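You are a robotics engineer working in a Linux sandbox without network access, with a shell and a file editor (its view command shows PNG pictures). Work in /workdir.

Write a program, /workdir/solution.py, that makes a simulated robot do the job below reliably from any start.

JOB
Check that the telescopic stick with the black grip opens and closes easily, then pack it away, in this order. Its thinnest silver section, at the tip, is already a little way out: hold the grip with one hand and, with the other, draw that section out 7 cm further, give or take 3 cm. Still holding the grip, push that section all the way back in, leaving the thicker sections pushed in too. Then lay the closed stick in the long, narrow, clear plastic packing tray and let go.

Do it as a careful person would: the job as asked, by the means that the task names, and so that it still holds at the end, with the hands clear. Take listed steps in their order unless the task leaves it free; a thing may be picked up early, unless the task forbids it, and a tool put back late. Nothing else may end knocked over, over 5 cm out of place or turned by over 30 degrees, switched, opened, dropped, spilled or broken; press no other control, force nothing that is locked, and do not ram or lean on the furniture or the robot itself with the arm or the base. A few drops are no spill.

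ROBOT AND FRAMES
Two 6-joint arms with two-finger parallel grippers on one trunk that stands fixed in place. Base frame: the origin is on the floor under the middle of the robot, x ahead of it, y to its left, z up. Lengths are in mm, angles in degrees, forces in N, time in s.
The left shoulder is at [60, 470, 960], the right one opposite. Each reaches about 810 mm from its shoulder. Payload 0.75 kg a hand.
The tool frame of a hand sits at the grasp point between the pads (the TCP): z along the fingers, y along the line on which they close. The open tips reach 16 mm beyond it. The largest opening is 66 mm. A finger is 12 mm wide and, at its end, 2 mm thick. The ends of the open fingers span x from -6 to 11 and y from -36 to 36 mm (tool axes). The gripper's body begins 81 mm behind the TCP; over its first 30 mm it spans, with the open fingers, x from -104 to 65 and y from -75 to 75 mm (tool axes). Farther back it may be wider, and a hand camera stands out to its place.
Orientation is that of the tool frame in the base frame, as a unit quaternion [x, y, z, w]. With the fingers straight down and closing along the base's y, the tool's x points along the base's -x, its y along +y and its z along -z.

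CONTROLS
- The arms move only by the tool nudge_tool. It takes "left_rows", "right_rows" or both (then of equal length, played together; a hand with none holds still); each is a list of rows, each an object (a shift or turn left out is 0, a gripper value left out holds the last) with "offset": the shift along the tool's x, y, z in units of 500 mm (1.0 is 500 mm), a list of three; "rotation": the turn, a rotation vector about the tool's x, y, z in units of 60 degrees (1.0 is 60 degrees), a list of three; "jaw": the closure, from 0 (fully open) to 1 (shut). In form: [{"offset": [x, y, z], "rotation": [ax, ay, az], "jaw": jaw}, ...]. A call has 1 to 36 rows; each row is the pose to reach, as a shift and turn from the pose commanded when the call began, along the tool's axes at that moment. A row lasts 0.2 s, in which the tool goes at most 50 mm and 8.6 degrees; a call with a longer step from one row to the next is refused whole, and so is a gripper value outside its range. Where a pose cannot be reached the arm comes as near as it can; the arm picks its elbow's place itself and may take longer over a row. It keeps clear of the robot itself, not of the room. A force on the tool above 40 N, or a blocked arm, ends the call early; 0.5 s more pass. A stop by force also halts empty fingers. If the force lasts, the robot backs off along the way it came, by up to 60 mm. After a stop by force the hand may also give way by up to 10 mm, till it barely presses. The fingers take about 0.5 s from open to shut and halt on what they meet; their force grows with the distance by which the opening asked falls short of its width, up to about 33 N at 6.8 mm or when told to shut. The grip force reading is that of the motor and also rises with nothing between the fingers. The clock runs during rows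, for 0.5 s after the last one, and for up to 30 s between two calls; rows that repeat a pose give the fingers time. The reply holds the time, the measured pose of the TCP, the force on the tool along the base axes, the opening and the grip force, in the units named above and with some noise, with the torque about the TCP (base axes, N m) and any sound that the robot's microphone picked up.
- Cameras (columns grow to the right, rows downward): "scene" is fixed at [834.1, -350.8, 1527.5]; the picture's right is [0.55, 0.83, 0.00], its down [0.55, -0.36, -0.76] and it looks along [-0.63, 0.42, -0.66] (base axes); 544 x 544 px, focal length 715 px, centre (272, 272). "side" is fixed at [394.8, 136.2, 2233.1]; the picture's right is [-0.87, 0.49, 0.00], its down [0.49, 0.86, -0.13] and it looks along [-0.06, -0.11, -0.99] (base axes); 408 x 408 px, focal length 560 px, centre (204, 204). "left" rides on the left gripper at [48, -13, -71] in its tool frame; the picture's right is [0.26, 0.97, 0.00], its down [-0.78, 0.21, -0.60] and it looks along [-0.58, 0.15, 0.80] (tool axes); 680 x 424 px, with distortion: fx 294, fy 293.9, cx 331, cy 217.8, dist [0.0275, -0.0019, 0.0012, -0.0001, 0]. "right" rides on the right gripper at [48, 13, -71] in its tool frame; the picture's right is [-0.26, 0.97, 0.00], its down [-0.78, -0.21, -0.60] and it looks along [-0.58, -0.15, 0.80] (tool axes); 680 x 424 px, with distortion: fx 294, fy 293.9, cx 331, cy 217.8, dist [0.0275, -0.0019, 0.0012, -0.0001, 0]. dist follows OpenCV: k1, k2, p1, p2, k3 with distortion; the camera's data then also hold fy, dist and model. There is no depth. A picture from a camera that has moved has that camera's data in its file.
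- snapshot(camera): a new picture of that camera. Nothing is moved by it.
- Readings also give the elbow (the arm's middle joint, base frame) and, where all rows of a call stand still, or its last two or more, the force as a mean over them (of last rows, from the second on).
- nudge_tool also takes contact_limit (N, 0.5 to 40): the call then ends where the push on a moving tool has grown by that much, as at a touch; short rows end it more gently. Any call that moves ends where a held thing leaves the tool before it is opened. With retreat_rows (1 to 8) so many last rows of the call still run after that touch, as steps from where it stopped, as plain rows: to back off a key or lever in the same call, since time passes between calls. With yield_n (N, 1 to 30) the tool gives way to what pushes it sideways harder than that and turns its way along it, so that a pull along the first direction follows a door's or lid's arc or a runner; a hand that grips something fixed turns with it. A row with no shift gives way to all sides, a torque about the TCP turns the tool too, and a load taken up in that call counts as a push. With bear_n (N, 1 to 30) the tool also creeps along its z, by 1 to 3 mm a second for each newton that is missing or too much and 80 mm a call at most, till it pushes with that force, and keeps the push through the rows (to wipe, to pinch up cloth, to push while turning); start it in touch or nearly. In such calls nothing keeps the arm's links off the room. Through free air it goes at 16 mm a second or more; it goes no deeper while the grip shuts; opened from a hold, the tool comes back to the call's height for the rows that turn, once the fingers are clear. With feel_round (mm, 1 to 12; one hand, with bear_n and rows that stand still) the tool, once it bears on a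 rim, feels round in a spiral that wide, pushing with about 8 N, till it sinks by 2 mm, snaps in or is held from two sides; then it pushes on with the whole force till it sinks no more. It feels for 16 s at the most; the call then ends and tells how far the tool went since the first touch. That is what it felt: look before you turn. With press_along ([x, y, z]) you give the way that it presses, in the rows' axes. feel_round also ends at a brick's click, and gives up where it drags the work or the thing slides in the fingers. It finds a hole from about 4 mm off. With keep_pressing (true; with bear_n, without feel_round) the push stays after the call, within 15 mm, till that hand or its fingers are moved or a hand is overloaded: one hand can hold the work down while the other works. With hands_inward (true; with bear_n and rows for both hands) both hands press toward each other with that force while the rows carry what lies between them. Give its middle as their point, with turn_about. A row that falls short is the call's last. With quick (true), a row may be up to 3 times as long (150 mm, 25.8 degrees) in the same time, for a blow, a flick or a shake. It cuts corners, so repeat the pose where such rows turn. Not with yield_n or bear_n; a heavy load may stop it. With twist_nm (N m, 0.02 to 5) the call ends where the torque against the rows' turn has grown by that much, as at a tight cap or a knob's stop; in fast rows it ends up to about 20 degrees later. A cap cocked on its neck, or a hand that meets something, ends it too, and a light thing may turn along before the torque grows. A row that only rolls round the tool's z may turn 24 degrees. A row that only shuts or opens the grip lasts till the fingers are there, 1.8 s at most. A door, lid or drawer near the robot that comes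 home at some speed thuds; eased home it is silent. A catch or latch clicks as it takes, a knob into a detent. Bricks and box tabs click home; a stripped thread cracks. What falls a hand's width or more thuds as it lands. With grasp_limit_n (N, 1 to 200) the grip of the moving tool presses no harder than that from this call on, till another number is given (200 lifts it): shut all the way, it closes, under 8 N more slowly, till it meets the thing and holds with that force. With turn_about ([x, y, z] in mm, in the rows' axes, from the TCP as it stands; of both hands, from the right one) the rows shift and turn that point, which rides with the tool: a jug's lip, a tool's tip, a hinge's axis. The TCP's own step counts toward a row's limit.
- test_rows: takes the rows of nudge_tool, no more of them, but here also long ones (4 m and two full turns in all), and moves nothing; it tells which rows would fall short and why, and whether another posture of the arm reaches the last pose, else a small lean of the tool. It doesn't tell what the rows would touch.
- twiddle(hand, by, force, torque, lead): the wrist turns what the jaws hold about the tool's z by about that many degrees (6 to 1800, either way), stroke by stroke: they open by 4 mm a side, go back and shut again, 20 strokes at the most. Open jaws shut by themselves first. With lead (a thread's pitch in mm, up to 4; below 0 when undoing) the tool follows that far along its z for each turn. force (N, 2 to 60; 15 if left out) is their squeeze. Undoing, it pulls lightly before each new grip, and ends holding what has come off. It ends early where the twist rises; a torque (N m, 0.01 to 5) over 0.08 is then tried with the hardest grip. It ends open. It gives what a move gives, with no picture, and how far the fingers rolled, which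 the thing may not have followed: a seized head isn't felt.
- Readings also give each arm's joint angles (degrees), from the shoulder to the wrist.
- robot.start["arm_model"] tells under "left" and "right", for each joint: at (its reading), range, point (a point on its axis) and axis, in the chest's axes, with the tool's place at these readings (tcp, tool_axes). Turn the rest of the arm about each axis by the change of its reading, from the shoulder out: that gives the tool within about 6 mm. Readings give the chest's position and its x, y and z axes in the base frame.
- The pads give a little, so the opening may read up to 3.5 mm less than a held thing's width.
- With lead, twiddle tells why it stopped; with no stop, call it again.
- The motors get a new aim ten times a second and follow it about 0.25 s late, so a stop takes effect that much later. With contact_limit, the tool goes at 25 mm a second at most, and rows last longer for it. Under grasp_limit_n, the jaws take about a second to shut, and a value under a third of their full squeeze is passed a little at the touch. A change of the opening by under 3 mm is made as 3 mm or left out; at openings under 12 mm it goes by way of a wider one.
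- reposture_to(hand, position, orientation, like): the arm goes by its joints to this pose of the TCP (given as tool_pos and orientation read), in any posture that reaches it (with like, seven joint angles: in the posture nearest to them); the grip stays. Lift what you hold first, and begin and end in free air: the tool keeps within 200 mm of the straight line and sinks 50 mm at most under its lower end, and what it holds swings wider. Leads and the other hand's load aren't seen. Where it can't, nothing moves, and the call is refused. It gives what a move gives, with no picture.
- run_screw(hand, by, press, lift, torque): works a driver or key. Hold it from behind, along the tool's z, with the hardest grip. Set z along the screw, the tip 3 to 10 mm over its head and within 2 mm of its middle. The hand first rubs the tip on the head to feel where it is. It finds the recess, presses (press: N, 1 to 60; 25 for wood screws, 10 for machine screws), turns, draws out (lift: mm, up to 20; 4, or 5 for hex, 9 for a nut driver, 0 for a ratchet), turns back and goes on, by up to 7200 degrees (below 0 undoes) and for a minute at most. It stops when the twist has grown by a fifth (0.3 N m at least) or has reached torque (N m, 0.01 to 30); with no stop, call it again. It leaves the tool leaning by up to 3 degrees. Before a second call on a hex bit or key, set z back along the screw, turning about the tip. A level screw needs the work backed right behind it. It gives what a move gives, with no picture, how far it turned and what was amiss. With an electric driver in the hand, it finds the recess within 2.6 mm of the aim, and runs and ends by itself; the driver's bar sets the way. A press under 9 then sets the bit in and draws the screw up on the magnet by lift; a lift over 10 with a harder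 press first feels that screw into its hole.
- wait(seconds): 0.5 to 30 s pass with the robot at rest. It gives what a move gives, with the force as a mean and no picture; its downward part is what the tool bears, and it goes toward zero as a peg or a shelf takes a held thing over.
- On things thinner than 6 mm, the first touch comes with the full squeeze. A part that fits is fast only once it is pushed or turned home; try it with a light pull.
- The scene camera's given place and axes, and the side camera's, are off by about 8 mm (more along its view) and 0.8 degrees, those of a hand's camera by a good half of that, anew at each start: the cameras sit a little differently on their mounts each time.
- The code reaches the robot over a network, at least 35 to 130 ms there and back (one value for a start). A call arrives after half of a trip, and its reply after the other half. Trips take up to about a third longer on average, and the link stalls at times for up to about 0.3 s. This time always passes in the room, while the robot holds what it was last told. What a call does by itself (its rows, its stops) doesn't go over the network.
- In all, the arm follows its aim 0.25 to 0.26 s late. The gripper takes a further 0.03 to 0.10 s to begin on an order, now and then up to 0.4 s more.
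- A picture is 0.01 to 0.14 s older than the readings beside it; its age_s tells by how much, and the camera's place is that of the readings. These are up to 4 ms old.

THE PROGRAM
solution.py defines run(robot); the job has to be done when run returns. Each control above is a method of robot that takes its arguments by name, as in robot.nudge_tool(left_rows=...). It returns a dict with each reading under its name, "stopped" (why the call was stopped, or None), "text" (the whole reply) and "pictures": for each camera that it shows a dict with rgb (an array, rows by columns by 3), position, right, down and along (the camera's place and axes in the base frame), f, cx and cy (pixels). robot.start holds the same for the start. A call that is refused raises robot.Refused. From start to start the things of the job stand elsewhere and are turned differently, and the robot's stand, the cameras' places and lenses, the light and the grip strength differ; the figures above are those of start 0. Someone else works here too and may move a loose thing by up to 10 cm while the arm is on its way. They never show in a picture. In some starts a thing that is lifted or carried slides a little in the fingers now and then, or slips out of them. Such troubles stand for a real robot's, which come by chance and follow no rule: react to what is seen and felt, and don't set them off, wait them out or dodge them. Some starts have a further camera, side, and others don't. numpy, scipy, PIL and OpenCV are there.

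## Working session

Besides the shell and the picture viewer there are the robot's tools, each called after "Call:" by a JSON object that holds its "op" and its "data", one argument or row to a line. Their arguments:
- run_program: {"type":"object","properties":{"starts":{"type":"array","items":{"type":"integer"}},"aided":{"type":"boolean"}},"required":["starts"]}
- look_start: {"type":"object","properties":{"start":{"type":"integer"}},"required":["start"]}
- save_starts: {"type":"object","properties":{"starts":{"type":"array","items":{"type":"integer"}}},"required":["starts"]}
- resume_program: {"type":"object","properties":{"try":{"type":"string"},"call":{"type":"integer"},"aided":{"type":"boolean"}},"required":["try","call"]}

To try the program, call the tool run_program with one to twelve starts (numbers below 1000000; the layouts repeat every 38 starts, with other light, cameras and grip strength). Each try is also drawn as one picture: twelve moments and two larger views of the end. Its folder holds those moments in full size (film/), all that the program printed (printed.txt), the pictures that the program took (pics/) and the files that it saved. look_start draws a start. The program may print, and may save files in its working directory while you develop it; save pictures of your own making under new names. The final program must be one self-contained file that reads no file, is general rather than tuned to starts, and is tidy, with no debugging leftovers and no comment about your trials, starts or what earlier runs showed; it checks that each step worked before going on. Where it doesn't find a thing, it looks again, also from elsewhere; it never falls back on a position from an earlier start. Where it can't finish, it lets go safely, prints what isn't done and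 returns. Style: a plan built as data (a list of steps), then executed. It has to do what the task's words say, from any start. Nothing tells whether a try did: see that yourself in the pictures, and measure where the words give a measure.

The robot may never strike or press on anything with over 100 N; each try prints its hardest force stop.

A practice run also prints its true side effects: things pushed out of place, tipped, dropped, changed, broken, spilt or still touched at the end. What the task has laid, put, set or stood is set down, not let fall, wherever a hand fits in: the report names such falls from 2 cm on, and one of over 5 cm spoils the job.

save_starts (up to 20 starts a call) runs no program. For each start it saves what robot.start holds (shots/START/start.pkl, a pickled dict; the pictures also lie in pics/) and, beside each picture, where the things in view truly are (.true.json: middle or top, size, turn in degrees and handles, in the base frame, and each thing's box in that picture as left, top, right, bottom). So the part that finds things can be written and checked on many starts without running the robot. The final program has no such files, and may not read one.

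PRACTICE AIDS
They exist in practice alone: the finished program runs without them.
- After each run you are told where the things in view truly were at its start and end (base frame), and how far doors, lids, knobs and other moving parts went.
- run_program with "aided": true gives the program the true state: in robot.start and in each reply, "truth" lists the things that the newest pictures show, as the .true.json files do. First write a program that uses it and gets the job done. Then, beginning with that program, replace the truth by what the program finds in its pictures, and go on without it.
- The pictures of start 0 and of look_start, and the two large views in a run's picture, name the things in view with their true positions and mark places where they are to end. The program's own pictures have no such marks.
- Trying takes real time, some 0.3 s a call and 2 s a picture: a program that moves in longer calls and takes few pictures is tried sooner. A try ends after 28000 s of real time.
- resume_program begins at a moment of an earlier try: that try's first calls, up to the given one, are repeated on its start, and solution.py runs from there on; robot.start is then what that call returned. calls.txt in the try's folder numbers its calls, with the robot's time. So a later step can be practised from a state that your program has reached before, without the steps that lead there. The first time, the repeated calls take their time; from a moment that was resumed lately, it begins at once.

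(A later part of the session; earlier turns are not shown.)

Call:
{"op": "run_program", "data": {
  "starts": [6004,6009,6013,6018,6022,6027,6030,6035,6039,6044],
  "aided": false
}}

```text
start 6004: the simulator could not run this start; take another

start 6009: the program ran to its end; ended at 166 s after 156 calls; force stops 0; side effects: none; picture: runs/035_start6009/film.png
truly, at the start (base frame, mm): telescopic stick middle [456.0, 188.0, 940.0], turned -79.0 degrees; stick tip section middle [442.0, 113.0, 940.0], slid to 35.0 (shut 0.0, open 218.0); clear packing tray middle [605.0, 62.0, 937.0], turned -92.0 degrees; wrist cord middle [546.0, 330.0, 932.0]; zip case lid middle [512.0, 405.0, 945.0], turned to 167.3 degrees (shut 0.0, open 178.0); lid pocket cord middle [516.0, 407.0, 950.0]; white charging lead middle [495.0, 425.0, 940.0]; lid pocket cord middle [532.0, 408.0, 950.0]; lid pocket cord middle [545.0, 410.0, 950.0]; quick start card middle [546.0, 410.0, 943.0], turned 95.0 degrees; lid pocket cord middle [558.0, 411.0, 950.0]; small white plug middle [554.0, 421.0, 944.0], turned 95.0 degrees; big white plug middle [549.0, 435.0, 941.0], turned 95.0 degrees; zip case middle [504.0, 492.0, 940.0], turned 95.0 degrees; camera light button middle [680.0, 139.0, 956.0], slid to -0.0 (shut 0.0, open 2.0); warranty card middle [397.0, 555.0, 930.0], turned 107.0 degrees
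truly, at the end (base frame, mm): telescopic stick middle [607.0, 79.0, 945.0], turned -2.0 degrees; stick tip section middle [606.0, 37.0, 945.0], slid to 0.0 (shut 0.0, open 218.0); clear packing tray middle [605.0, 62.0, 937.0], turned -92.0 degrees; mirror tip middle [695.0, -125.0, 952.0], turned 68.0 degrees; magnet tip middle [710.0, -80.0, 956.0], turned 63.0 degrees; practice drain pipe middle [748.0, -440.0, 990.0], turned 90.0 degrees; practice wall middle [510.0, -660.0, 1080.0], turned 90.0 degrees; hook tip middle [695.0, -35.0, 960.0], turned 59.0 degrees
truly, parts that move: stick tip section slides from 0 (shut) to 218 (open) mm: 35 at the start, -0 to 101.8 on the way, 0 at the end; zip case lid turns from 0 (shut) to 178 (open) degrees: 167.3 at the start, 167.3 to 167.3 on the way, 167.3 at the end; camera light button slides from 0 (shut) to 2 (open) mm: -0 at the start, -0 to -0 on the way, -0 at the end; camera power button slides from 0 (shut) to 2 (open) mm: -0 at the start, -0 to -0 on the way, -0 at the end; stick fourth section slides from 0 (shut) to 218 (open) mm: 0 at the start, 0 to 0.6 on the way, 0 at the end; stick third section slides from 0 (shut) to 218 (open) mm: 0 at the start, 0 to 0.5 on the way, 0 at the end; stick second section slides from 0 (shut) to 218 (open) mm: 0 at the start, 0 to 0.5 on the way, 0 at the end; stick first section slides from 0 (shut) to 218 (open) mm: 0 at the start, 0 to 0.4 on the way, 0 at the end
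The stick has been opened and closed, and lies in the tray.

start 6013: the simulator could not run this start; take another

start 6018: the program ran to its end; ended at 188 s after 178 calls; force stops 0; side effects: none; picture: runs/035_start6018/film.png
truly, at the start (base frame, mm): telescopic stick middle [456.0, 188.0, 940.0], turned -79.0 degrees; stick tip section middle [442.0, 113.0, 940.0], slid to 35.0 (shut 0.0, open 218.0); clear packing tray middle [602.0, 126.0, 937.0], turned -96.0 degrees; wrist cord middle [546.0, 330.0, 932.0]; zip case lid middle [512.0, 405.0, 945.0], turned to 167.3 degrees (shut 0.0, open 178.0); lid pocket cord middle [516.0, 407.0, 950.0]; white charging lead middle [495.0, 425.0, 940.0]; lid pocket cord middle [532.0, 408.0, 950.0]; lid pocket cord middle [545.0, 410.0, 950.0]; quick start card middle [546.0, 410.0, 943.0], turned 95.0 degrees; small white plug middle [554.0, 421.0, 944.0], turned 95.0 degrees; big white plug middle [549.0, 435.0, 941.0], turned 95.0 degrees; camera light button middle [680.0, 139.0, 956.0], slid to -0.0 (shut 0.0, open 2.0); zip case middle [504.0, 492.0, 940.0], turned 95.0 degrees; camera power button middle [682.0, 122.0, 956.0], slid to -0.0 (shut 0.0, open 2.0); inspection camera middle [680.0, 139.0, 943.0], turned 98.0 degrees
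truly, at the end (base frame, mm): telescopic stick middle [606.0, 143.0, 945.0], turned -5.0 degrees; stick tip section middle [602.0, 101.0, 945.0], slid to 0.0 (shut 0.0, open 218.0); clear packing tray middle [601.0, 126.0, 937.0], turned -95.0 degrees; mirror tip middle [695.0, -125.0, 952.0], turned 68.0 degrees; magnet tip middle [710.0, -80.0, 956.0], turned 63.0 degrees; practice drain pipe middle [748.0, -440.0, 990.0], turned 90.0 degrees; practice wall middle [510.0, -660.0, 1080.0], turned 90.0 degrees; hook tip middle [695.0, -35.0, 960.0], turned 59.0 degrees
truly, parts that move: stick tip section slides from 0 (shut) to 218 (open) mm: 35 at the start, -0 to 102.6 on the way, 0 at the end; zip case lid turns from 0 (shut) to 178 (open) degrees: 167.3 at the start, 167.3 to 167.4 on the way, 167.4 at the end; camera light button slides from 0 (shut) to 2 (open) mm: -0 at the start, -0 to -0 on the way, -0 at the end; camera power button slides from 0 (shut) to 2 (open) mm: -0 at the start, -0 to -0 on the way, -0 at the end; viewer power button slides from 0 (shut) to 2 (open) mm: -0 at the start, -0 to -0 on the way, -0 at the end; stick fourth section slides from 0 (shut) to 218 (open) mm: 0 at the start, 0 to 0.6 on the way, 0 at the end; stick third section slides from 0 (shut) to 218 (open) mm: 0 at the start, 0 to 0.5 on the way, 0 at the end; stick second section slides from 0 (shut) to 218 (open) mm: 0 at the start, 0 to 0.5 on the way, 0 at the end
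Setback while trying to take the black grip in the left hand: things lie otherwise than was planned for.
The stick has been opened and closed, and lies in the tray.

start 6022: the program ran to its end; ended at 133 s after 138 calls; force stops 0; side effects: none; picture: runs/035_start6022/film.png
truly, at the start (base frame, mm): telescopic stick middle [456.0, 188.0, 940.0], turned -79.0 degrees; stick tip section middle [442.0, 113.0, 940.0], slid to 35.0 (shut 0.0, open 218.0); clear packing tray middle [598.0, 79.0, 937.0], turned 93.0 degrees; stick second section middle [454.0, 176.0, 940.0], slid to 0.0 (shut 0.0, open 218.0); stick first section middle [454.0, 180.0, 940.0], slid to 0.0 (shut 0.0, open 218.0); foam windscreen middle [252.0, 430.0, 1303.0], turned 71.0 degrees; microphone middle [288.0, 461.0, 1259.0], turned to 1.4 degrees (shut 0.0, open 25.0); wrist cord middle [546.0, 330.0, 932.0]; zip case lid middle [512.0, 405.0, 945.0], turned to 167.3 degrees (shut 0.0, open 178.0); lid pocket cord middle [516.0, 407.0, 950.0]; white charging lead middle [495.0, 425.0, 940.0]; lid pocket cord middle [532.0, 408.0, 950.0]; lid pocket cord middle [545.0, 410.0, 950.0]; quick start card middle [546.0, 410.0, 943.0], turned 95.0 degrees; lid pocket cord middle [558.0, 411.0, 950.0]; small white plug middle [554.0, 421.0, 944.0], turned 95.0 degrees
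truly, at the end (base frame, mm): telescopic stick middle [593.0, 94.0, 945.0], turned -177.0 degrees; stick tip section middle [596.0, 53.0, 945.0], slid to 0.0 (shut 0.0, open 218.0); clear packing tray middle [598.0, 79.0, 937.0], turned 93.0 degrees; mirror tip middle [695.0, -125.0, 952.0], turned 68.0 degrees; magnet tip middle [710.0, -80.0, 956.0], turned 63.0 degrees; practice drain pipe middle [748.0, -440.0, 990.0], turned 90.0 degrees; hook tip middle [695.0, -35.0, 960.0], turned 59.0 degrees; stick fourth section middle [594.0, 73.0, 945.0], slid to 0.0 (shut 0.0, open 218.0); stick third section middle [594.0, 77.0, 945.0], slid to 0.0 (shut 0.0, open 218.0); stick second section middle [594.0, 81.0, 945.0], slid to 0.0 (shut 0.0, open 218.0); stick first section middle [594.0, 85.0, 945.0], slid to 0.0 (shut 0.0, open 218.0)
truly, parts that move: stick tip section slides from 0 (shut) to 218 (open) mm: 35 at the start, -0 to 102.7 on the way, 0 at the end; stick second section slides from 0 (shut) to 218 (open) mm: 0 at the start, 0 to 0.4 on the way, 0 at the end; stick first section slides from 0 (shut) to 218 (open) mm: 0 at the start, 0 to 0.4 on the way, 0 at the end; microphone turns from 0 (shut) to 25 (open) degrees: 1.4 at the start, 1.4 to 1.4 on the way, 1.4 at the end; zip case lid turns from 0 (shut) to 178 (open) degrees: 167.3 at the start, 167.3 to 167.3 on the way, 167.3 at the end; camera power button slides from 0 (shut) to 2 (open) mm: -0 at the start, -0 to -0 on the way, -0 at the end; camera light button slides from 0 (shut) to 2 (open) mm: -0 at the start, -0 to -0 on the way, -0 at the end; stick fourth section slides from 0 (shut) to 218 (open) mm: 0 at the start, 0 to 0.5 on the way, 0 at the end
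The stick has been opened and closed, and lies in the tray.

start 6027: the program ran to its end; ended at 164 s after 140 calls; force stops 0; side effects: none; picture: runs/035_start6027/film.png
truly, at the start (base frame, mm): telescopic stick middle [456.0, 139.0, 940.0], turned -79.0 degrees; stick tip section middle [442.0, 63.0, 940.0], slid to 35.0 (shut 0.0, open 218.0); clear packing tray middle [565.0, -11.0, 937.0], turned 93.0 degrees; microphone lead middle [354.0, 565.0, 1211.0]; microphone bracket middle [301.0, 491.0, 1335.0], turned to 0.0 degrees (shut 0.0, open -25.0); microphone middle [285.0, 412.0, 1254.0], turned to 0.0 degrees (shut 0.0, open 25.0); boom lock knob middle [326.0, 541.0, 1367.0], turned to 0.0 degrees (shut 0.0, open 120.0); warranty card middle [397.0, 506.0, 930.0], turned 107.0 degrees; specification leaflet middle [436.0, 549.0, 931.0], its own corners [[501.0, 492.0, 930.0], [502.0, 507.0, 931.0], [363.0, 520.0, 931.0], [362.0, 505.0, 931.0]], 57% lying open; foam windscreen middle [248.0, 382.0, 1300.0], turned 72.0 degrees; camera box middle [549.0, 691.0, 976.0], turned -1.0 degrees; upper boom arm middle [459.0, 792.0, 1347.0], turned to 0.0 degrees (shut 0.0, open -30.0); zip case middle [504.0, 443.0, 940.0], turned 95.0 degrees; case zip middle [554.0, 496.0, 948.0], slid to 0.0 (shut 104.0, open 0.0); user guide leaflet middle [576.0, 561.0, 931.0], its own corners [[644.0, 507.0, 930.0], [644.0, 522.0, 930.0], [505.0, 529.0, 930.0], [504.0, 514.0, 930.0]], 57% lying open; camera box dust flap middle [643.0, 688.0, 1022.0], turned to 88.8 degrees (shut 0.0, open 140.0)
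truly, at the end (base frame, mm): telescopic stick middle [566.0, 6.0, 945.0], turned 2.0 degrees; stick tip section middle [568.0, -36.0, 945.0], slid to 0.0 (shut 0.0, open 218.0); clear packing tray middle [565.0, -11.0, 937.0], turned 93.0 degrees; stick fourth section middle [567.0, -15.0, 945.0], slid to 0.0 (shut 0.0, open 218.0); mirror tip middle [695.0, -175.0, 952.0], turned 68.0 degrees; stick third section middle [567.0, -11.0, 945.0], slid to 0.0 (shut 0.0, open 218.0); magnet tip middle [710.0, -130.0, 956.0], turned 63.0 degrees; hook tip middle [695.0, -85.0, 960.0], turned 59.0 degrees; practice drain pipe middle [748.0, -490.0, 990.0], turned 90.0 degrees; practice wall middle [510.0, -710.0, 1080.0], turned 90.0 degrees
truly, parts that move: stick tip section slides from 0 (shut) to 218 (open) mm: 35 at the start, -0 to 105 on the way, 0 at the end; microphone bracket turns from 0 (shut) to -25 (open) degrees: 0 at the start, 0 to 0 on the way, 0 at the end; microphone turns from 0 (shut) to 25 (open) degrees: 0 at the start, 0 to 0 on the way, 0 at the end; boom lock knob turns from 0 (shut) to 120 (open) degrees: 0 at the start, 0 to 0 on the way, 0 at the end; upper boom arm turns from 0 (shut) to -30 (open) degrees: 0 at the start, 0 to 0 on the way, 0 at the end; case zip slides from 104 (shut) to 0 (open) mm: 0 at the start, 0 to 0 on the way, 0 at the end; camera box dust flap turns from 0 (shut) to 140 (open) degrees: 88.8 at the start, 88.8 to 88.8 on the way, 88.8 at the end; zip case lid turns from 0 (shut) to 178 (open) degrees: 167.3 at the start, 167.3 to 167.3 on the way, 167.3 at the end
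The stick has been opened and closed, and lies in the tray.

start 6030: the program ran to its end; ended at 216 s after 192 calls; force stops 1, the hardest at 40 N; side effects: none; picture: runs/035_start6030/film.png
truly, at the start (base frame, mm): telescopic stick middle [506.0, 188.0, 940.0], turned -79.0 degrees; stick tip section middle [492.0, 113.0, 940.0], slid to 35.0 (shut 0.0, open 218.0); clear packing tray middle [641.0, 14.0, 937.0], turned 86.0 degrees; microphone lead middle [405.0, 615.0, 1211.0]; microphone middle [336.0, 462.0, 1254.0], turned to 0.0 degrees (shut 0.0, open 25.0); microphone bracket middle [351.0, 541.0, 1335.0], turned to 0.0 degrees (shut 0.0, open -25.0); boom lock knob middle [376.0, 591.0, 1367.0], turned to 0.0 degrees (shut 0.0, open 120.0); foam windscreen middle [298.0, 432.0, 1300.0], turned 72.0 degrees; warranty card middle [447.0, 555.0, 930.0], turned 107.0 degrees; specification leaflet middle [486.0, 599.0, 931.0], its own corners [[551.0, 542.0, 930.0], [552.0, 557.0, 931.0], [413.0, 570.0, 931.0], [412.0, 555.0, 931.0]], 57% lying open; upper boom arm middle [509.0, 841.0, 1347.0], turned to 0.0 degrees (shut 0.0, open -30.0); camera box middle [599.0, 740.0, 976.0], turned -1.0 degrees; zip case middle [554.0, 492.0, 940.0], turned 95.0 degrees; case zip middle [604.0, 546.0, 948.0], slid to 0.0 (shut 104.0, open 0.0); white charging lead middle [545.0, 425.0, 940.0]; user guide leaflet middle [627.0, 611.0, 931.0], its own corners [[694.0, 557.0, 930.0], [695.0, 572.0, 930.0], [555.0, 579.0, 930.0], [554.0, 564.0, 930.0]], 57% lying open
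truly, at the end (base frame, mm): telescopic stick middle [646.0, 32.0, 945.0], turned -4.0 degrees; stick tip section middle [643.0, -10.0, 945.0], slid to 0.0 (shut 0.0, open 218.0); clear packing tray middle [641.0, 14.0, 937.0], turned 85.0 degrees; mirror tip middle [745.0, -125.0, 952.0], turned 68.0 degrees; practice wall middle [560.0, -660.0, 1080.0], turned 90.0 degrees; magnet tip middle [760.0, -80.0, 956.0], turned 63.0 degrees; hook tip middle [745.0, -35.0, 960.0], turned 59.0 degrees
truly, parts that move: stick tip section slides from 0 (shut) to 218 (open) mm: 35 at the start, -0 to 101.9 on the way, 0 at the end; microphone turns from 0 (shut) to 25 (open) degrees: 0 at the start, 0 to 0 on the way, 0 at the end; microphone bracket turns from 0 (shut) to -25 (open) degrees: 0 at the start, 0 to 0 on the way, 0 at the end; boom lock knob turns from 0 (shut) to 120 (open) degrees: 0 at the start, 0 to 0 on the way, 0 at the end; upper boom arm turns from 0 (shut) to -30 (open) degrees: 0 at the start, 0 to 0 on the way, 0 at the end; case zip slides from 104 (shut) to 0 (open) mm: 0 at the start, 0 to 0 on the way, 0 at the end; zip case lid turns from 0 (shut) to 178 (open) degrees: 167.3 at the start, 167.3 to 167.4 on the way, 167.4 at the end; stick first section slides from 0 (shut) to 218 (open) mm: 0 at the start, 0 to 0.4 on the way, 0 at the end
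The stick has been opened and closed, and lies in the tray.

start 6035: the program ran to its end; ended at 202 s after 178 calls; force stops 0; side effects: none; picture: runs/035_start6035/film.png
truly, at the start (base frame, mm): telescopic stick middle [456.0, 138.0, 940.0], turned -79.0 degrees; stick tip section middle [442.0, 63.0, 940.0], slid to 35.0 (shut 0.0, open 218.0); clear packing tray middle [593.0, -70.0, 937.0], turned 103.0 degrees; stick fourth section middle [452.0, 118.0, 940.0], slid to 0.0 (shut 0.0, open 218.0); stick third section middle [453.0, 122.0, 940.0], slid to 0.0 (shut 0.0, open 218.0); stick second section middle [454.0, 126.0, 940.0], slid to 0.0 (shut 0.0, open 218.0); stick first section middle [454.0, 130.0, 940.0], slid to 0.0 (shut 0.0, open 218.0); microphone middle [286.0, 412.0, 1254.0], turned to 0.0 degrees (shut 0.0, open 25.0); wrist cord middle [546.0, 280.0, 932.0]; zip case lid middle [512.0, 355.0, 945.0], turned to 167.3 degrees (shut 0.0, open 178.0); lid pocket cord middle [516.0, 357.0, 950.0]; white charging lead middle [495.0, 375.0, 940.0]; lid pocket cord middle [532.0, 358.0, 950.0]; lid pocket cord middle [545.0, 360.0, 950.0]; quick start card middle [546.0, 360.0, 943.0], turned 95.0 degrees; small white plug middle [554.0, 371.0, 944.0], turned 95.0 degrees
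truly, at the end (base frame, mm): telescopic stick middle [590.0, -54.0, 945.0], turned 12.0 degrees; stick tip section middle [599.0, -95.0, 945.0], slid to 0.0 (shut 0.0, open 218.0); clear packing tray middle [593.0, -70.0, 937.0], turned 103.0 degrees; stick fourth section middle [594.0, -74.0, 945.0], slid to 0.0 (shut 0.0, open 218.0); stick third section middle [594.0, -70.0, 945.0], slid to 0.0 (shut 0.0, open 218.0); stick second section middle [593.0, -66.0, 945.0], slid to 0.0 (shut 0.0, open 218.0); stick first section middle [592.0, -63.0, 945.0], slid to 0.0 (shut 0.0, open 218.0); mirror tip middle [695.0, -175.0, 952.0], turned 68.0 degrees; magnet tip middle [710.0, -130.0, 956.0], turned 63.0 degrees; hook tip middle [695.0, -85.0, 960.0], turned 59.0 degrees; practice drain pipe middle [748.0, -490.0, 990.0], turned 90.0 degrees; practice wall middle [510.0, -710.0, 1080.0], turned 90.0 degrees
truly, parts that move: stick tip section slides from 0 (shut) to 218 (open) mm: 35 at the start, -0 to 105 on the way, 0 at the end; stick fourth section slides from 0 (shut) to 218 (open) mm: 0 at the start, 0 to 0.5 on the way, 0 at the end; stick third section slides from 0 (shut) to 218 (open) mm: 0 at the start, 0 to 0.5 on the way, 0 at the end; stick second section slides from 0 (shut) to 218 (open) mm: 0 at the start, 0 to 0.4 on the way, 0 at the end; stick first section slides from 0 (shut) to 218 (open) mm: 0 at the start, 0 to 0.4 on the way, 0 at the end; microphone turns from 0 (shut) to 25 (open) degrees: 0 at the start, 0 to 0 on the way, 0 at the end; zip case lid turns from 0 (shut) to 178 (open) degrees: 167.3 at the start, 167.3 to 167.4 on the way, 167.4 at the end; camera power button slides from 0 (shut) to 2 (open) mm: -0 at the start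, -0 to -0 on the way, -0 at the end
The stick has been opened and closed, and lies in the tray.

start 6039: the program ran to its end; ended at 189 s after 178 calls; force stops 0; side effects: none; picture: runs/035_start6039/film.png
truly, at the start (base frame, mm): telescopic stick middle [406.0, 238.0, 940.0], turned -79.0 degrees; stick tip section middle [392.0, 163.0, 940.0], slid to 35.0 (shut 0.0, open 218.0); clear packing tray middle [510.0, 156.0, 937.0], turned -77.0 degrees; practice wall middle [460.0, -610.0, 1080.0], turned 90.0 degrees; practice wall hatch middle [520.0, -608.0, 1014.0], turned to 0.0 degrees (shut 0.0, open 130.0); foam windscreen middle [198.0, 482.0, 1300.0], turned 72.0 degrees; wrist cord middle [496.0, 380.0, 932.0]; zip case lid middle [462.0, 455.0, 945.0], turned to 167.3 degrees (shut 0.0, open 178.0); lid pocket cord middle [466.0, 457.0, 950.0]; white charging lead middle [445.0, 475.0, 940.0]; lid pocket cord middle [482.0, 458.0, 950.0]; lid pocket cord middle [495.0, 460.0, 950.0]; quick start card middle [496.0, 460.0, 943.0], turned 95.0 degrees; lid pocket cord middle [508.0, 461.0, 950.0]; small white plug middle [504.0, 471.0, 944.0], turned 95.0 degrees; camera light button middle [630.0, 189.0, 956.0], slid to -0.0 (shut 0.0, open 2.0)
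truly, at the end (base frame, mm): telescopic stick middle [505.0, 172.0, 945.0], turned -168.0 degrees; stick tip section middle [514.0, 131.0, 945.0], slid to 0.0 (shut 0.0, open 218.0); clear packing tray middle [510.0, 156.0, 937.0], turned -77.0 degrees; practice drain pipe middle [698.0, -390.0, 990.0], turned 90.0 degrees; practice wall middle [460.0, -610.0, 1080.0], turned 90.0 degrees; mirror tip middle [645.0, -75.0, 952.0], turned 68.0 degrees; practice wall hatch middle [520.0, -608.0, 1014.0], turned to 0.0 degrees (shut 0.0, open 130.0); meter pin cover middle [657.0, -526.0, 942.0], turned 100.0 degrees; magnet tip middle [660.0, -30.0, 956.0], turned 63.0 degrees; hook tip middle [645.0, 15.0, 960.0], turned 59.0 degrees; moisture meter middle [668.0, -590.0, 942.0], turned 100.0 degrees
truly, parts that move: stick tip section slides from 0 (shut) to 218 (open) mm: 35 at the start, -0 to 105 on the way, 0 at the end; practice wall hatch turns from 0 (shut) to 130 (open) degrees: 0 at the start, 0 to 0 on the way, 0 at the end; zip case lid turns from 0 (shut) to 178 (open) degrees: 167.3 at the start, 167.3 to 167.3 on the way, 167.3 at the end; camera light button slides from 0 (shut) to 2 (open) mm: -0 at the start, -0 to -0 on the way, -0 at the end; viewer power button slides from 0 (shut) to 2 (open) mm: -0 at the start, -0 to -0 on the way, -0 at the end; stick fourth section slides from 0 (shut) to 218 (open) mm: 0 at the start, 0 to 0.6 on the way, 0 at the end; stick third section slides from 0 (shut) to 218 (open) mm: 0 at the start, 0 to 0.5 on the way, 0 at the end; stick second section slides from 0 (shut) to 218 (open) mm: 0 at the start, 0 to 0.5 on the way, 0 at the end
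Setback while trying to take the black grip in the left hand: things lie otherwise than was planned for.
The stick has been opened and closed, and lies in the tray.

start 6044: the program ran to its end; ended at 162 s after 147 calls; force stops 1, the hardest at 40 N; side effects: none; picture: runs/035_start6044/film.png
truly, at the start (base frame, mm): telescopic stick middle [456.0, 88.0, 940.0], turned -79.0 degrees; stick tip section middle [442.0, 13.0, 940.0], slid to 35.0 (shut 0.0, open 218.0); clear packing tray middle [612.0, -89.0, 937.0], turned -92.0 degrees; stick second section middle [454.0, 76.0, 940.0], slid to 0.0 (shut 0.0, open 218.0); stick first section middle [454.0, 80.0, 940.0], slid to 0.0 (shut 0.0, open 218.0); wrist cord middle [546.0, 230.0, 932.0]; zip case lid middle [512.0, 305.0, 945.0], turned to 167.3 degrees (shut 0.0, open 178.0); lid pocket cord middle [516.0, 307.0, 950.0]; white charging lead middle [495.0, 325.0, 940.0]; lid pocket cord middle [532.0, 308.0, 950.0]; lid pocket cord middle [545.0, 310.0, 950.0]; quick start card middle [546.0, 310.0, 943.0], turned 95.0 degrees; lid pocket cord middle [558.0, 311.0, 950.0]; small white plug middle [554.0, 321.0, 944.0], turned 95.0 degrees; big white plug middle [549.0, 335.0, 941.0], turned 95.0 degrees; camera light button middle [680.0, 39.0, 956.0], slid to -0.0 (shut 0.0, open 2.0)
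truly, at the end (base frame, mm): telescopic stick middle [613.0, -73.0, 945.0], turned 178.0 degrees; stick tip section middle [611.0, -115.0, 945.0], slid to 0.0 (shut 0.0, open 218.0); clear packing tray middle [612.0, -89.0, 937.0], turned -92.0 degrees; stick fourth section middle [612.0, -94.0, 945.0], slid to 0.0 (shut 0.0, open 218.0); stick third section middle [612.0, -90.0, 945.0], slid to 0.0 (shut 0.0, open 218.0); stick second section middle [612.0, -86.0, 945.0], slid to 0.0 (shut 0.0, open 218.0); stick first section middle [613.0, -82.0, 945.0], slid to 0.0 (shut 0.0, open 218.0); mirror tip middle [695.0, -225.0, 952.0], turned 68.0 degrees; magnet tip middle [710.0, -180.0, 956.0], turned 63.0 degrees; hook tip middle [695.0, -135.0, 960.0], turned 59.0 degrees; camera power button middle [682.0, 22.0, 956.0], slid to -0.0 (shut 0.0, open 2.0); camera light button middle [680.0, 39.0, 956.0], slid to -0.0 (shut 0.0, open 2.0); inspection camera middle [680.0, 39.0, 943.0], turned 98.0 degrees; practice drain pipe middle [748.0, -540.0, 990.0], turned 90.0 degrees
truly, parts that move: stick tip section slides from 0 (shut) to 218 (open) mm: 35 at the start, -0 to 104.3 on the way, 0 at the end; stick second section slides from 0 (shut) to 218 (open) mm: 0 at the start, 0 to 0.5 on the way, 0 at the end; stick first section slides from 0 (shut) to 218 (open) mm: 0 at the start, 0 to 0.4 on the way, 0 at the end; zip case lid turns from 0 (shut) to 178 (open) degrees: 167.3 at the start, 167.3 to 167.4 on the way, 167.4 at the end; camera light button slides from 0 (shut) to 2 (open) mm: -0 at the start, -0 to -0 on the way, -0 at the end; camera power button slides from 0 (shut) to 2 (open) mm: -0 at the start, -0 to -0 on the way, -0 at the end; stick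 third section slides from 0 (shut) to 218 (open) mm: 0 at the start, 0 to 0.5 on the way, 0 at the end; stick fourth section slides from 0 (shut) to 218 (open) mm: 0 at the start, 0 to 0.6 on the way, 0 at the end
The stick has been opened and closed, and lies in the tray.
```

Call:
{"op": "run_program", "data": {
  "starts": [6051,6057],
  "aided": false
}}

```text
start 6051: the program ran to its end; ended at 131 s after 137 calls; force stops 1, the hardest at 40 N; side effects: none; picture: runs/036_start6051/film.png
truly, at the start (base frame, mm): telescopic stick middle [406.0, 138.0, 940.0], turned -79.0 degrees; stick tip section middle [392.0, 63.0, 940.0], slid to 35.0 (shut 0.0, open 218.0); clear packing tray middle [531.0, -54.0, 937.0], turned -88.0 degrees; stick first section middle [404.0, 130.0, 940.0], slid to 0.0 (shut 0.0, open 218.0); stick second section middle [404.0, 126.0, 940.0], slid to 0.0 (shut 0.0, open 218.0); stick third section middle [403.0, 122.0, 940.0], slid to 0.0 (shut 0.0, open 218.0); wrist cord middle [496.0, 280.0, 932.0]; lid pocket cord middle [466.0, 357.0, 950.0]; zip case lid middle [462.0, 355.0, 945.0], turned to 167.3 degrees (shut 0.0, open 178.0); camera light button middle [630.0, 89.0, 956.0], slid to -0.0 (shut 0.0, open 2.0); lid pocket cord middle [482.0, 358.0, 950.0]; camera power button middle [632.0, 72.0, 956.0], slid to -0.0 (shut 0.0, open 2.0); inspection camera middle [630.0, 89.0, 943.0], turned 98.0 degrees; lid pocket cord middle [495.0, 360.0, 950.0]; quick start card middle [496.0, 360.0, 943.0], turned 95.0 degrees; lid pocket cord middle [508.0, 361.0, 950.0]
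truly, at the end (base frame, mm): telescopic stick middle [533.0, -38.0, 945.0], turned 2.0 degrees; stick tip section middle [534.0, -80.0, 945.0], slid to 0.0 (shut 0.0, open 218.0); clear packing tray middle [531.0, -54.0, 937.0], turned -88.0 degrees; stick fourth section middle [533.0, -59.0, 945.0], slid to 0.0 (shut 0.0, open 218.0); stick third section middle [533.0, -55.0, 945.0], slid to 0.0 (shut 0.0, open 218.0); stick second section middle [533.0, -51.0, 945.0], slid to 0.0 (shut 0.0, open 218.0); mirror tip middle [645.0, -175.0, 952.0], turned 68.0 degrees; stick first section middle [533.0, -47.0, 945.0], slid to 0.0 (shut 0.0, open 218.0); magnet tip middle [660.0, -130.0, 956.0], turned 63.0 degrees; hook tip middle [645.0, -85.0, 960.0], turned 59.0 degrees; practice drain pipe middle [698.0, -490.0, 990.0], turned 90.0 degrees; steel parts dish middle [770.0, -85.0, 944.0], turned 90.0 degrees; practice wall middle [460.0, -710.0, 1080.0], turned 90.0 degrees; wrist cord middle [486.0, 138.0, 937.0]; inspection camera middle [630.0, 89.0, 943.0], turned 98.0 degrees
truly, parts that move: stick tip section slides from 0 (shut) to 218 (open) mm: 35 at the start, -0 to 106.6 on the way, 0 at the end; stick first section slides from 0 (shut) to 218 (open) mm: 0 at the start, 0 to 0.4 on the way, 0 at the end; stick second section slides from 0 (shut) to 218 (open) mm: 0 at the start, 0 to 0.4 on the way, 0 at the end; stick third section slides from 0 (shut) to 218 (open) mm: 0 at the start, 0 to 0.5 on the way, 0 at the end; zip case lid turns from 0 (shut) to 178 (open) degrees: 167.3 at the start, 167.3 to 167.3 on the way, 167.3 at the end; camera light button slides from 0 (shut) to 2 (open) mm: -0 at the start, -0 to -0 on the way, -0 at the end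; camera power button slides from 0 (shut) to 2 (open) mm: -0 at the start, -0 to -0 on the way, -0 at the end; viewer power button slides from 0 (shut) to 2 (open) mm: -0 at the start, -0 to -0 on the way, -0 at the end
The stick has been opened and closed, and lies in the tray.

start 6057: the simulator could not run this start; take another
```

View /workdir/runs/035_start6030/film.png

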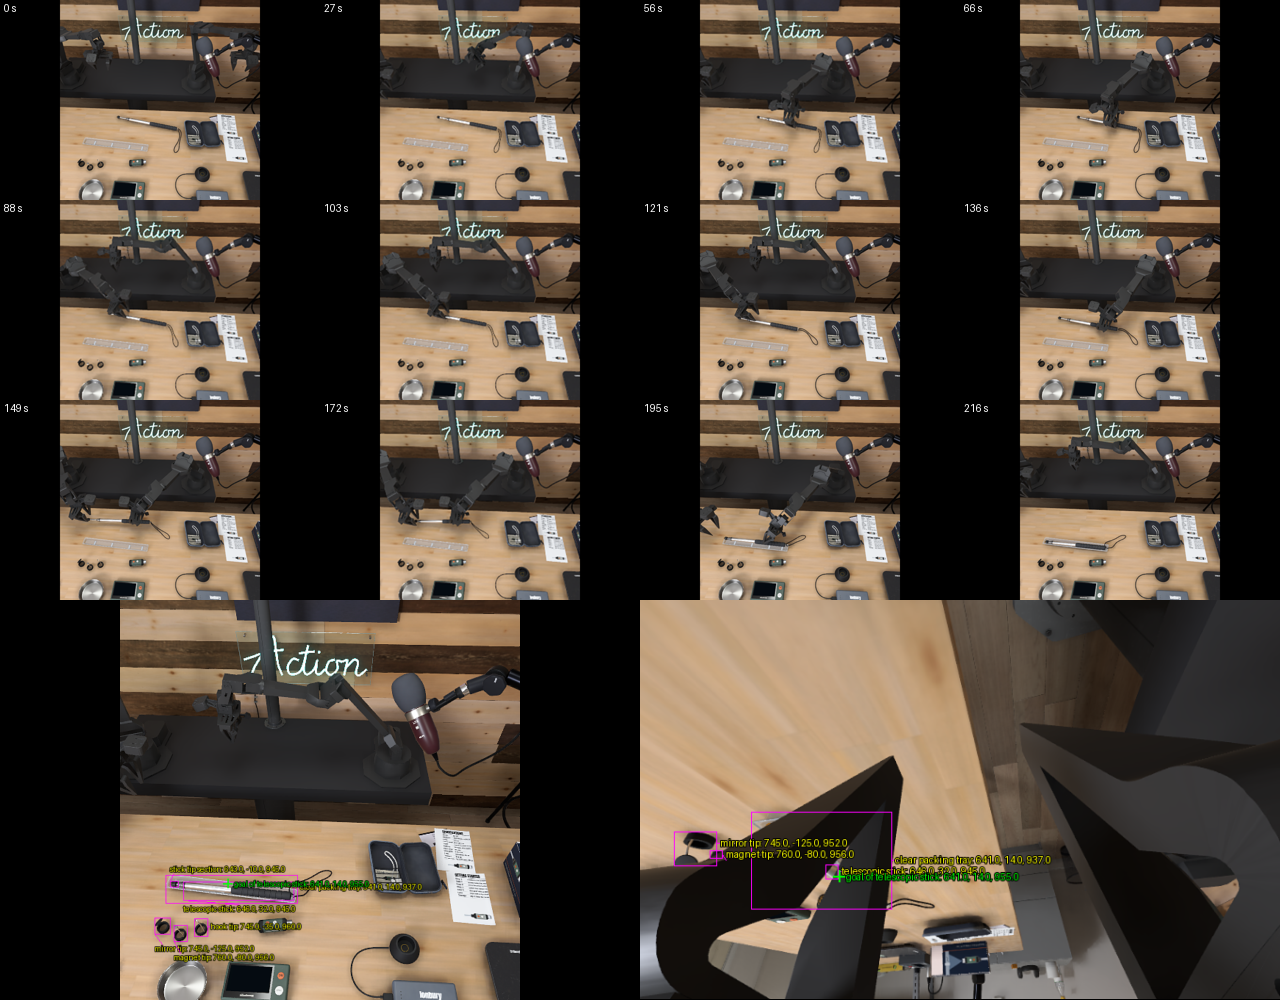

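Call:
{"op": "run_program", "data": {
  "starts": [6062],
  "aided": false
}}

```text
start 6062: the program ran to its end; ended at 144 s after 133 calls; force stops 0; side effects: none; picture: runs/037_start6062/film.png
truly, at the start (base frame, mm): telescopic stick middle [456.0, 138.0, 940.0], turned -79.0 degrees; stick tip section middle [442.0, 63.0, 940.0], slid to 35.0 (shut 0.0, open 218.0); clear packing tray middle [602.0, 43.0, 937.0], turned 87.0 degrees; stick fourth section middle [452.0, 118.0, 940.0], slid to 0.0 (shut 0.0, open 218.0); stick third section middle [453.0, 122.0, 940.0], slid to 0.0 (shut 0.0, open 218.0); stick second section middle [454.0, 126.0, 940.0], slid to 0.0 (shut 0.0, open 218.0); stick first section middle [454.0, 130.0, 940.0], slid to 0.0 (shut 0.0, open 218.0); wrist cord middle [546.0, 280.0, 932.0]; zip case lid middle [512.0, 355.0, 945.0], turned to 167.3 degrees (shut 0.0, open 178.0); lid pocket cord middle [516.0, 357.0, 950.0]; white charging lead middle [495.0, 375.0, 940.0]; lid pocket cord middle [532.0, 358.0, 950.0]; lid pocket cord middle [545.0, 360.0, 950.0]; quick start card middle [546.0, 360.0, 943.0], turned 95.0 degrees; lid pocket cord middle [558.0, 361.0, 950.0]; small white plug middle [554.0, 371.0, 944.0], turned 95.0 degrees
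truly, at the end (base frame, mm): telescopic stick middle [598.0, 61.0, 945.0], turned 177.0 degrees; stick tip section middle [596.0, 19.0, 945.0], slid to 0.0 (shut 0.0, open 218.0); clear packing tray middle [601.0, 43.0, 937.0], turned 87.0 degrees; mirror tip middle [695.0, -175.0, 952.0], turned 68.0 degrees; magnet tip middle [710.0, -130.0, 956.0], turned 63.0 degrees; hook tip middle [695.0, -85.0, 960.0], turned 59.0 degrees; stick fourth section middle [597.0, 40.0, 945.0], slid to 0.0 (shut 0.0, open 218.0); stick third section middle [597.0, 44.0, 945.0], slid to 0.0 (shut 0.0, open 218.0); stick second section middle [597.0, 48.0, 945.0], slid to 0.0 (shut 0.0, open 218.0); stick first section middle [598.0, 52.0, 945.0], slid to 0.0 (shut 0.0, open 218.0); practice drain pipe middle [748.0, -490.0, 990.0], turned 90.0 degrees; practice wall middle [510.0, -710.0, 1080.0], turned 90.0 degrees
truly, parts that move: stick tip section slides from 0 (shut) to 218 (open) mm: 35 at the start, -0 to 103.3 on the way, 0 at the end; stick fourth section slides from 0 (shut) to 218 (open) mm: 0 at the start, 0 to 0.6 on the way, 0 at the end; stick third section slides from 0 (shut) to 218 (open) mm: 0 at the start, 0 to 0.5 on the way, 0 at the end; stick second section slides from 0 (shut) to 218 (open) mm: 0 at the start, 0 to 0.5 on the way, 0 at the end; stick first section slides from 0 (shut) to 218 (open) mm: 0 at the start, 0 to 0.4 on the way, 0 at the end; zip case lid turns from 0 (shut) to 178 (open) degrees: 167.3 at the start, 167.3 to 167.3 on the way, 167.3 at the end; camera power button slides from 0 (shut) to 2 (open) mm: -0 at the start, -0 to -0 on the way, -0 at the end; camera light button slides from 0 (shut) to 2 (open) mm: -0 at the start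, -0 to -0 on the way, -0 at the end
The stick has been opened and closed, and lies in the tray.
```

```bash
cd /workdir && cmp dev/v033_final.py solution.py && echo same
```

```text
same
```

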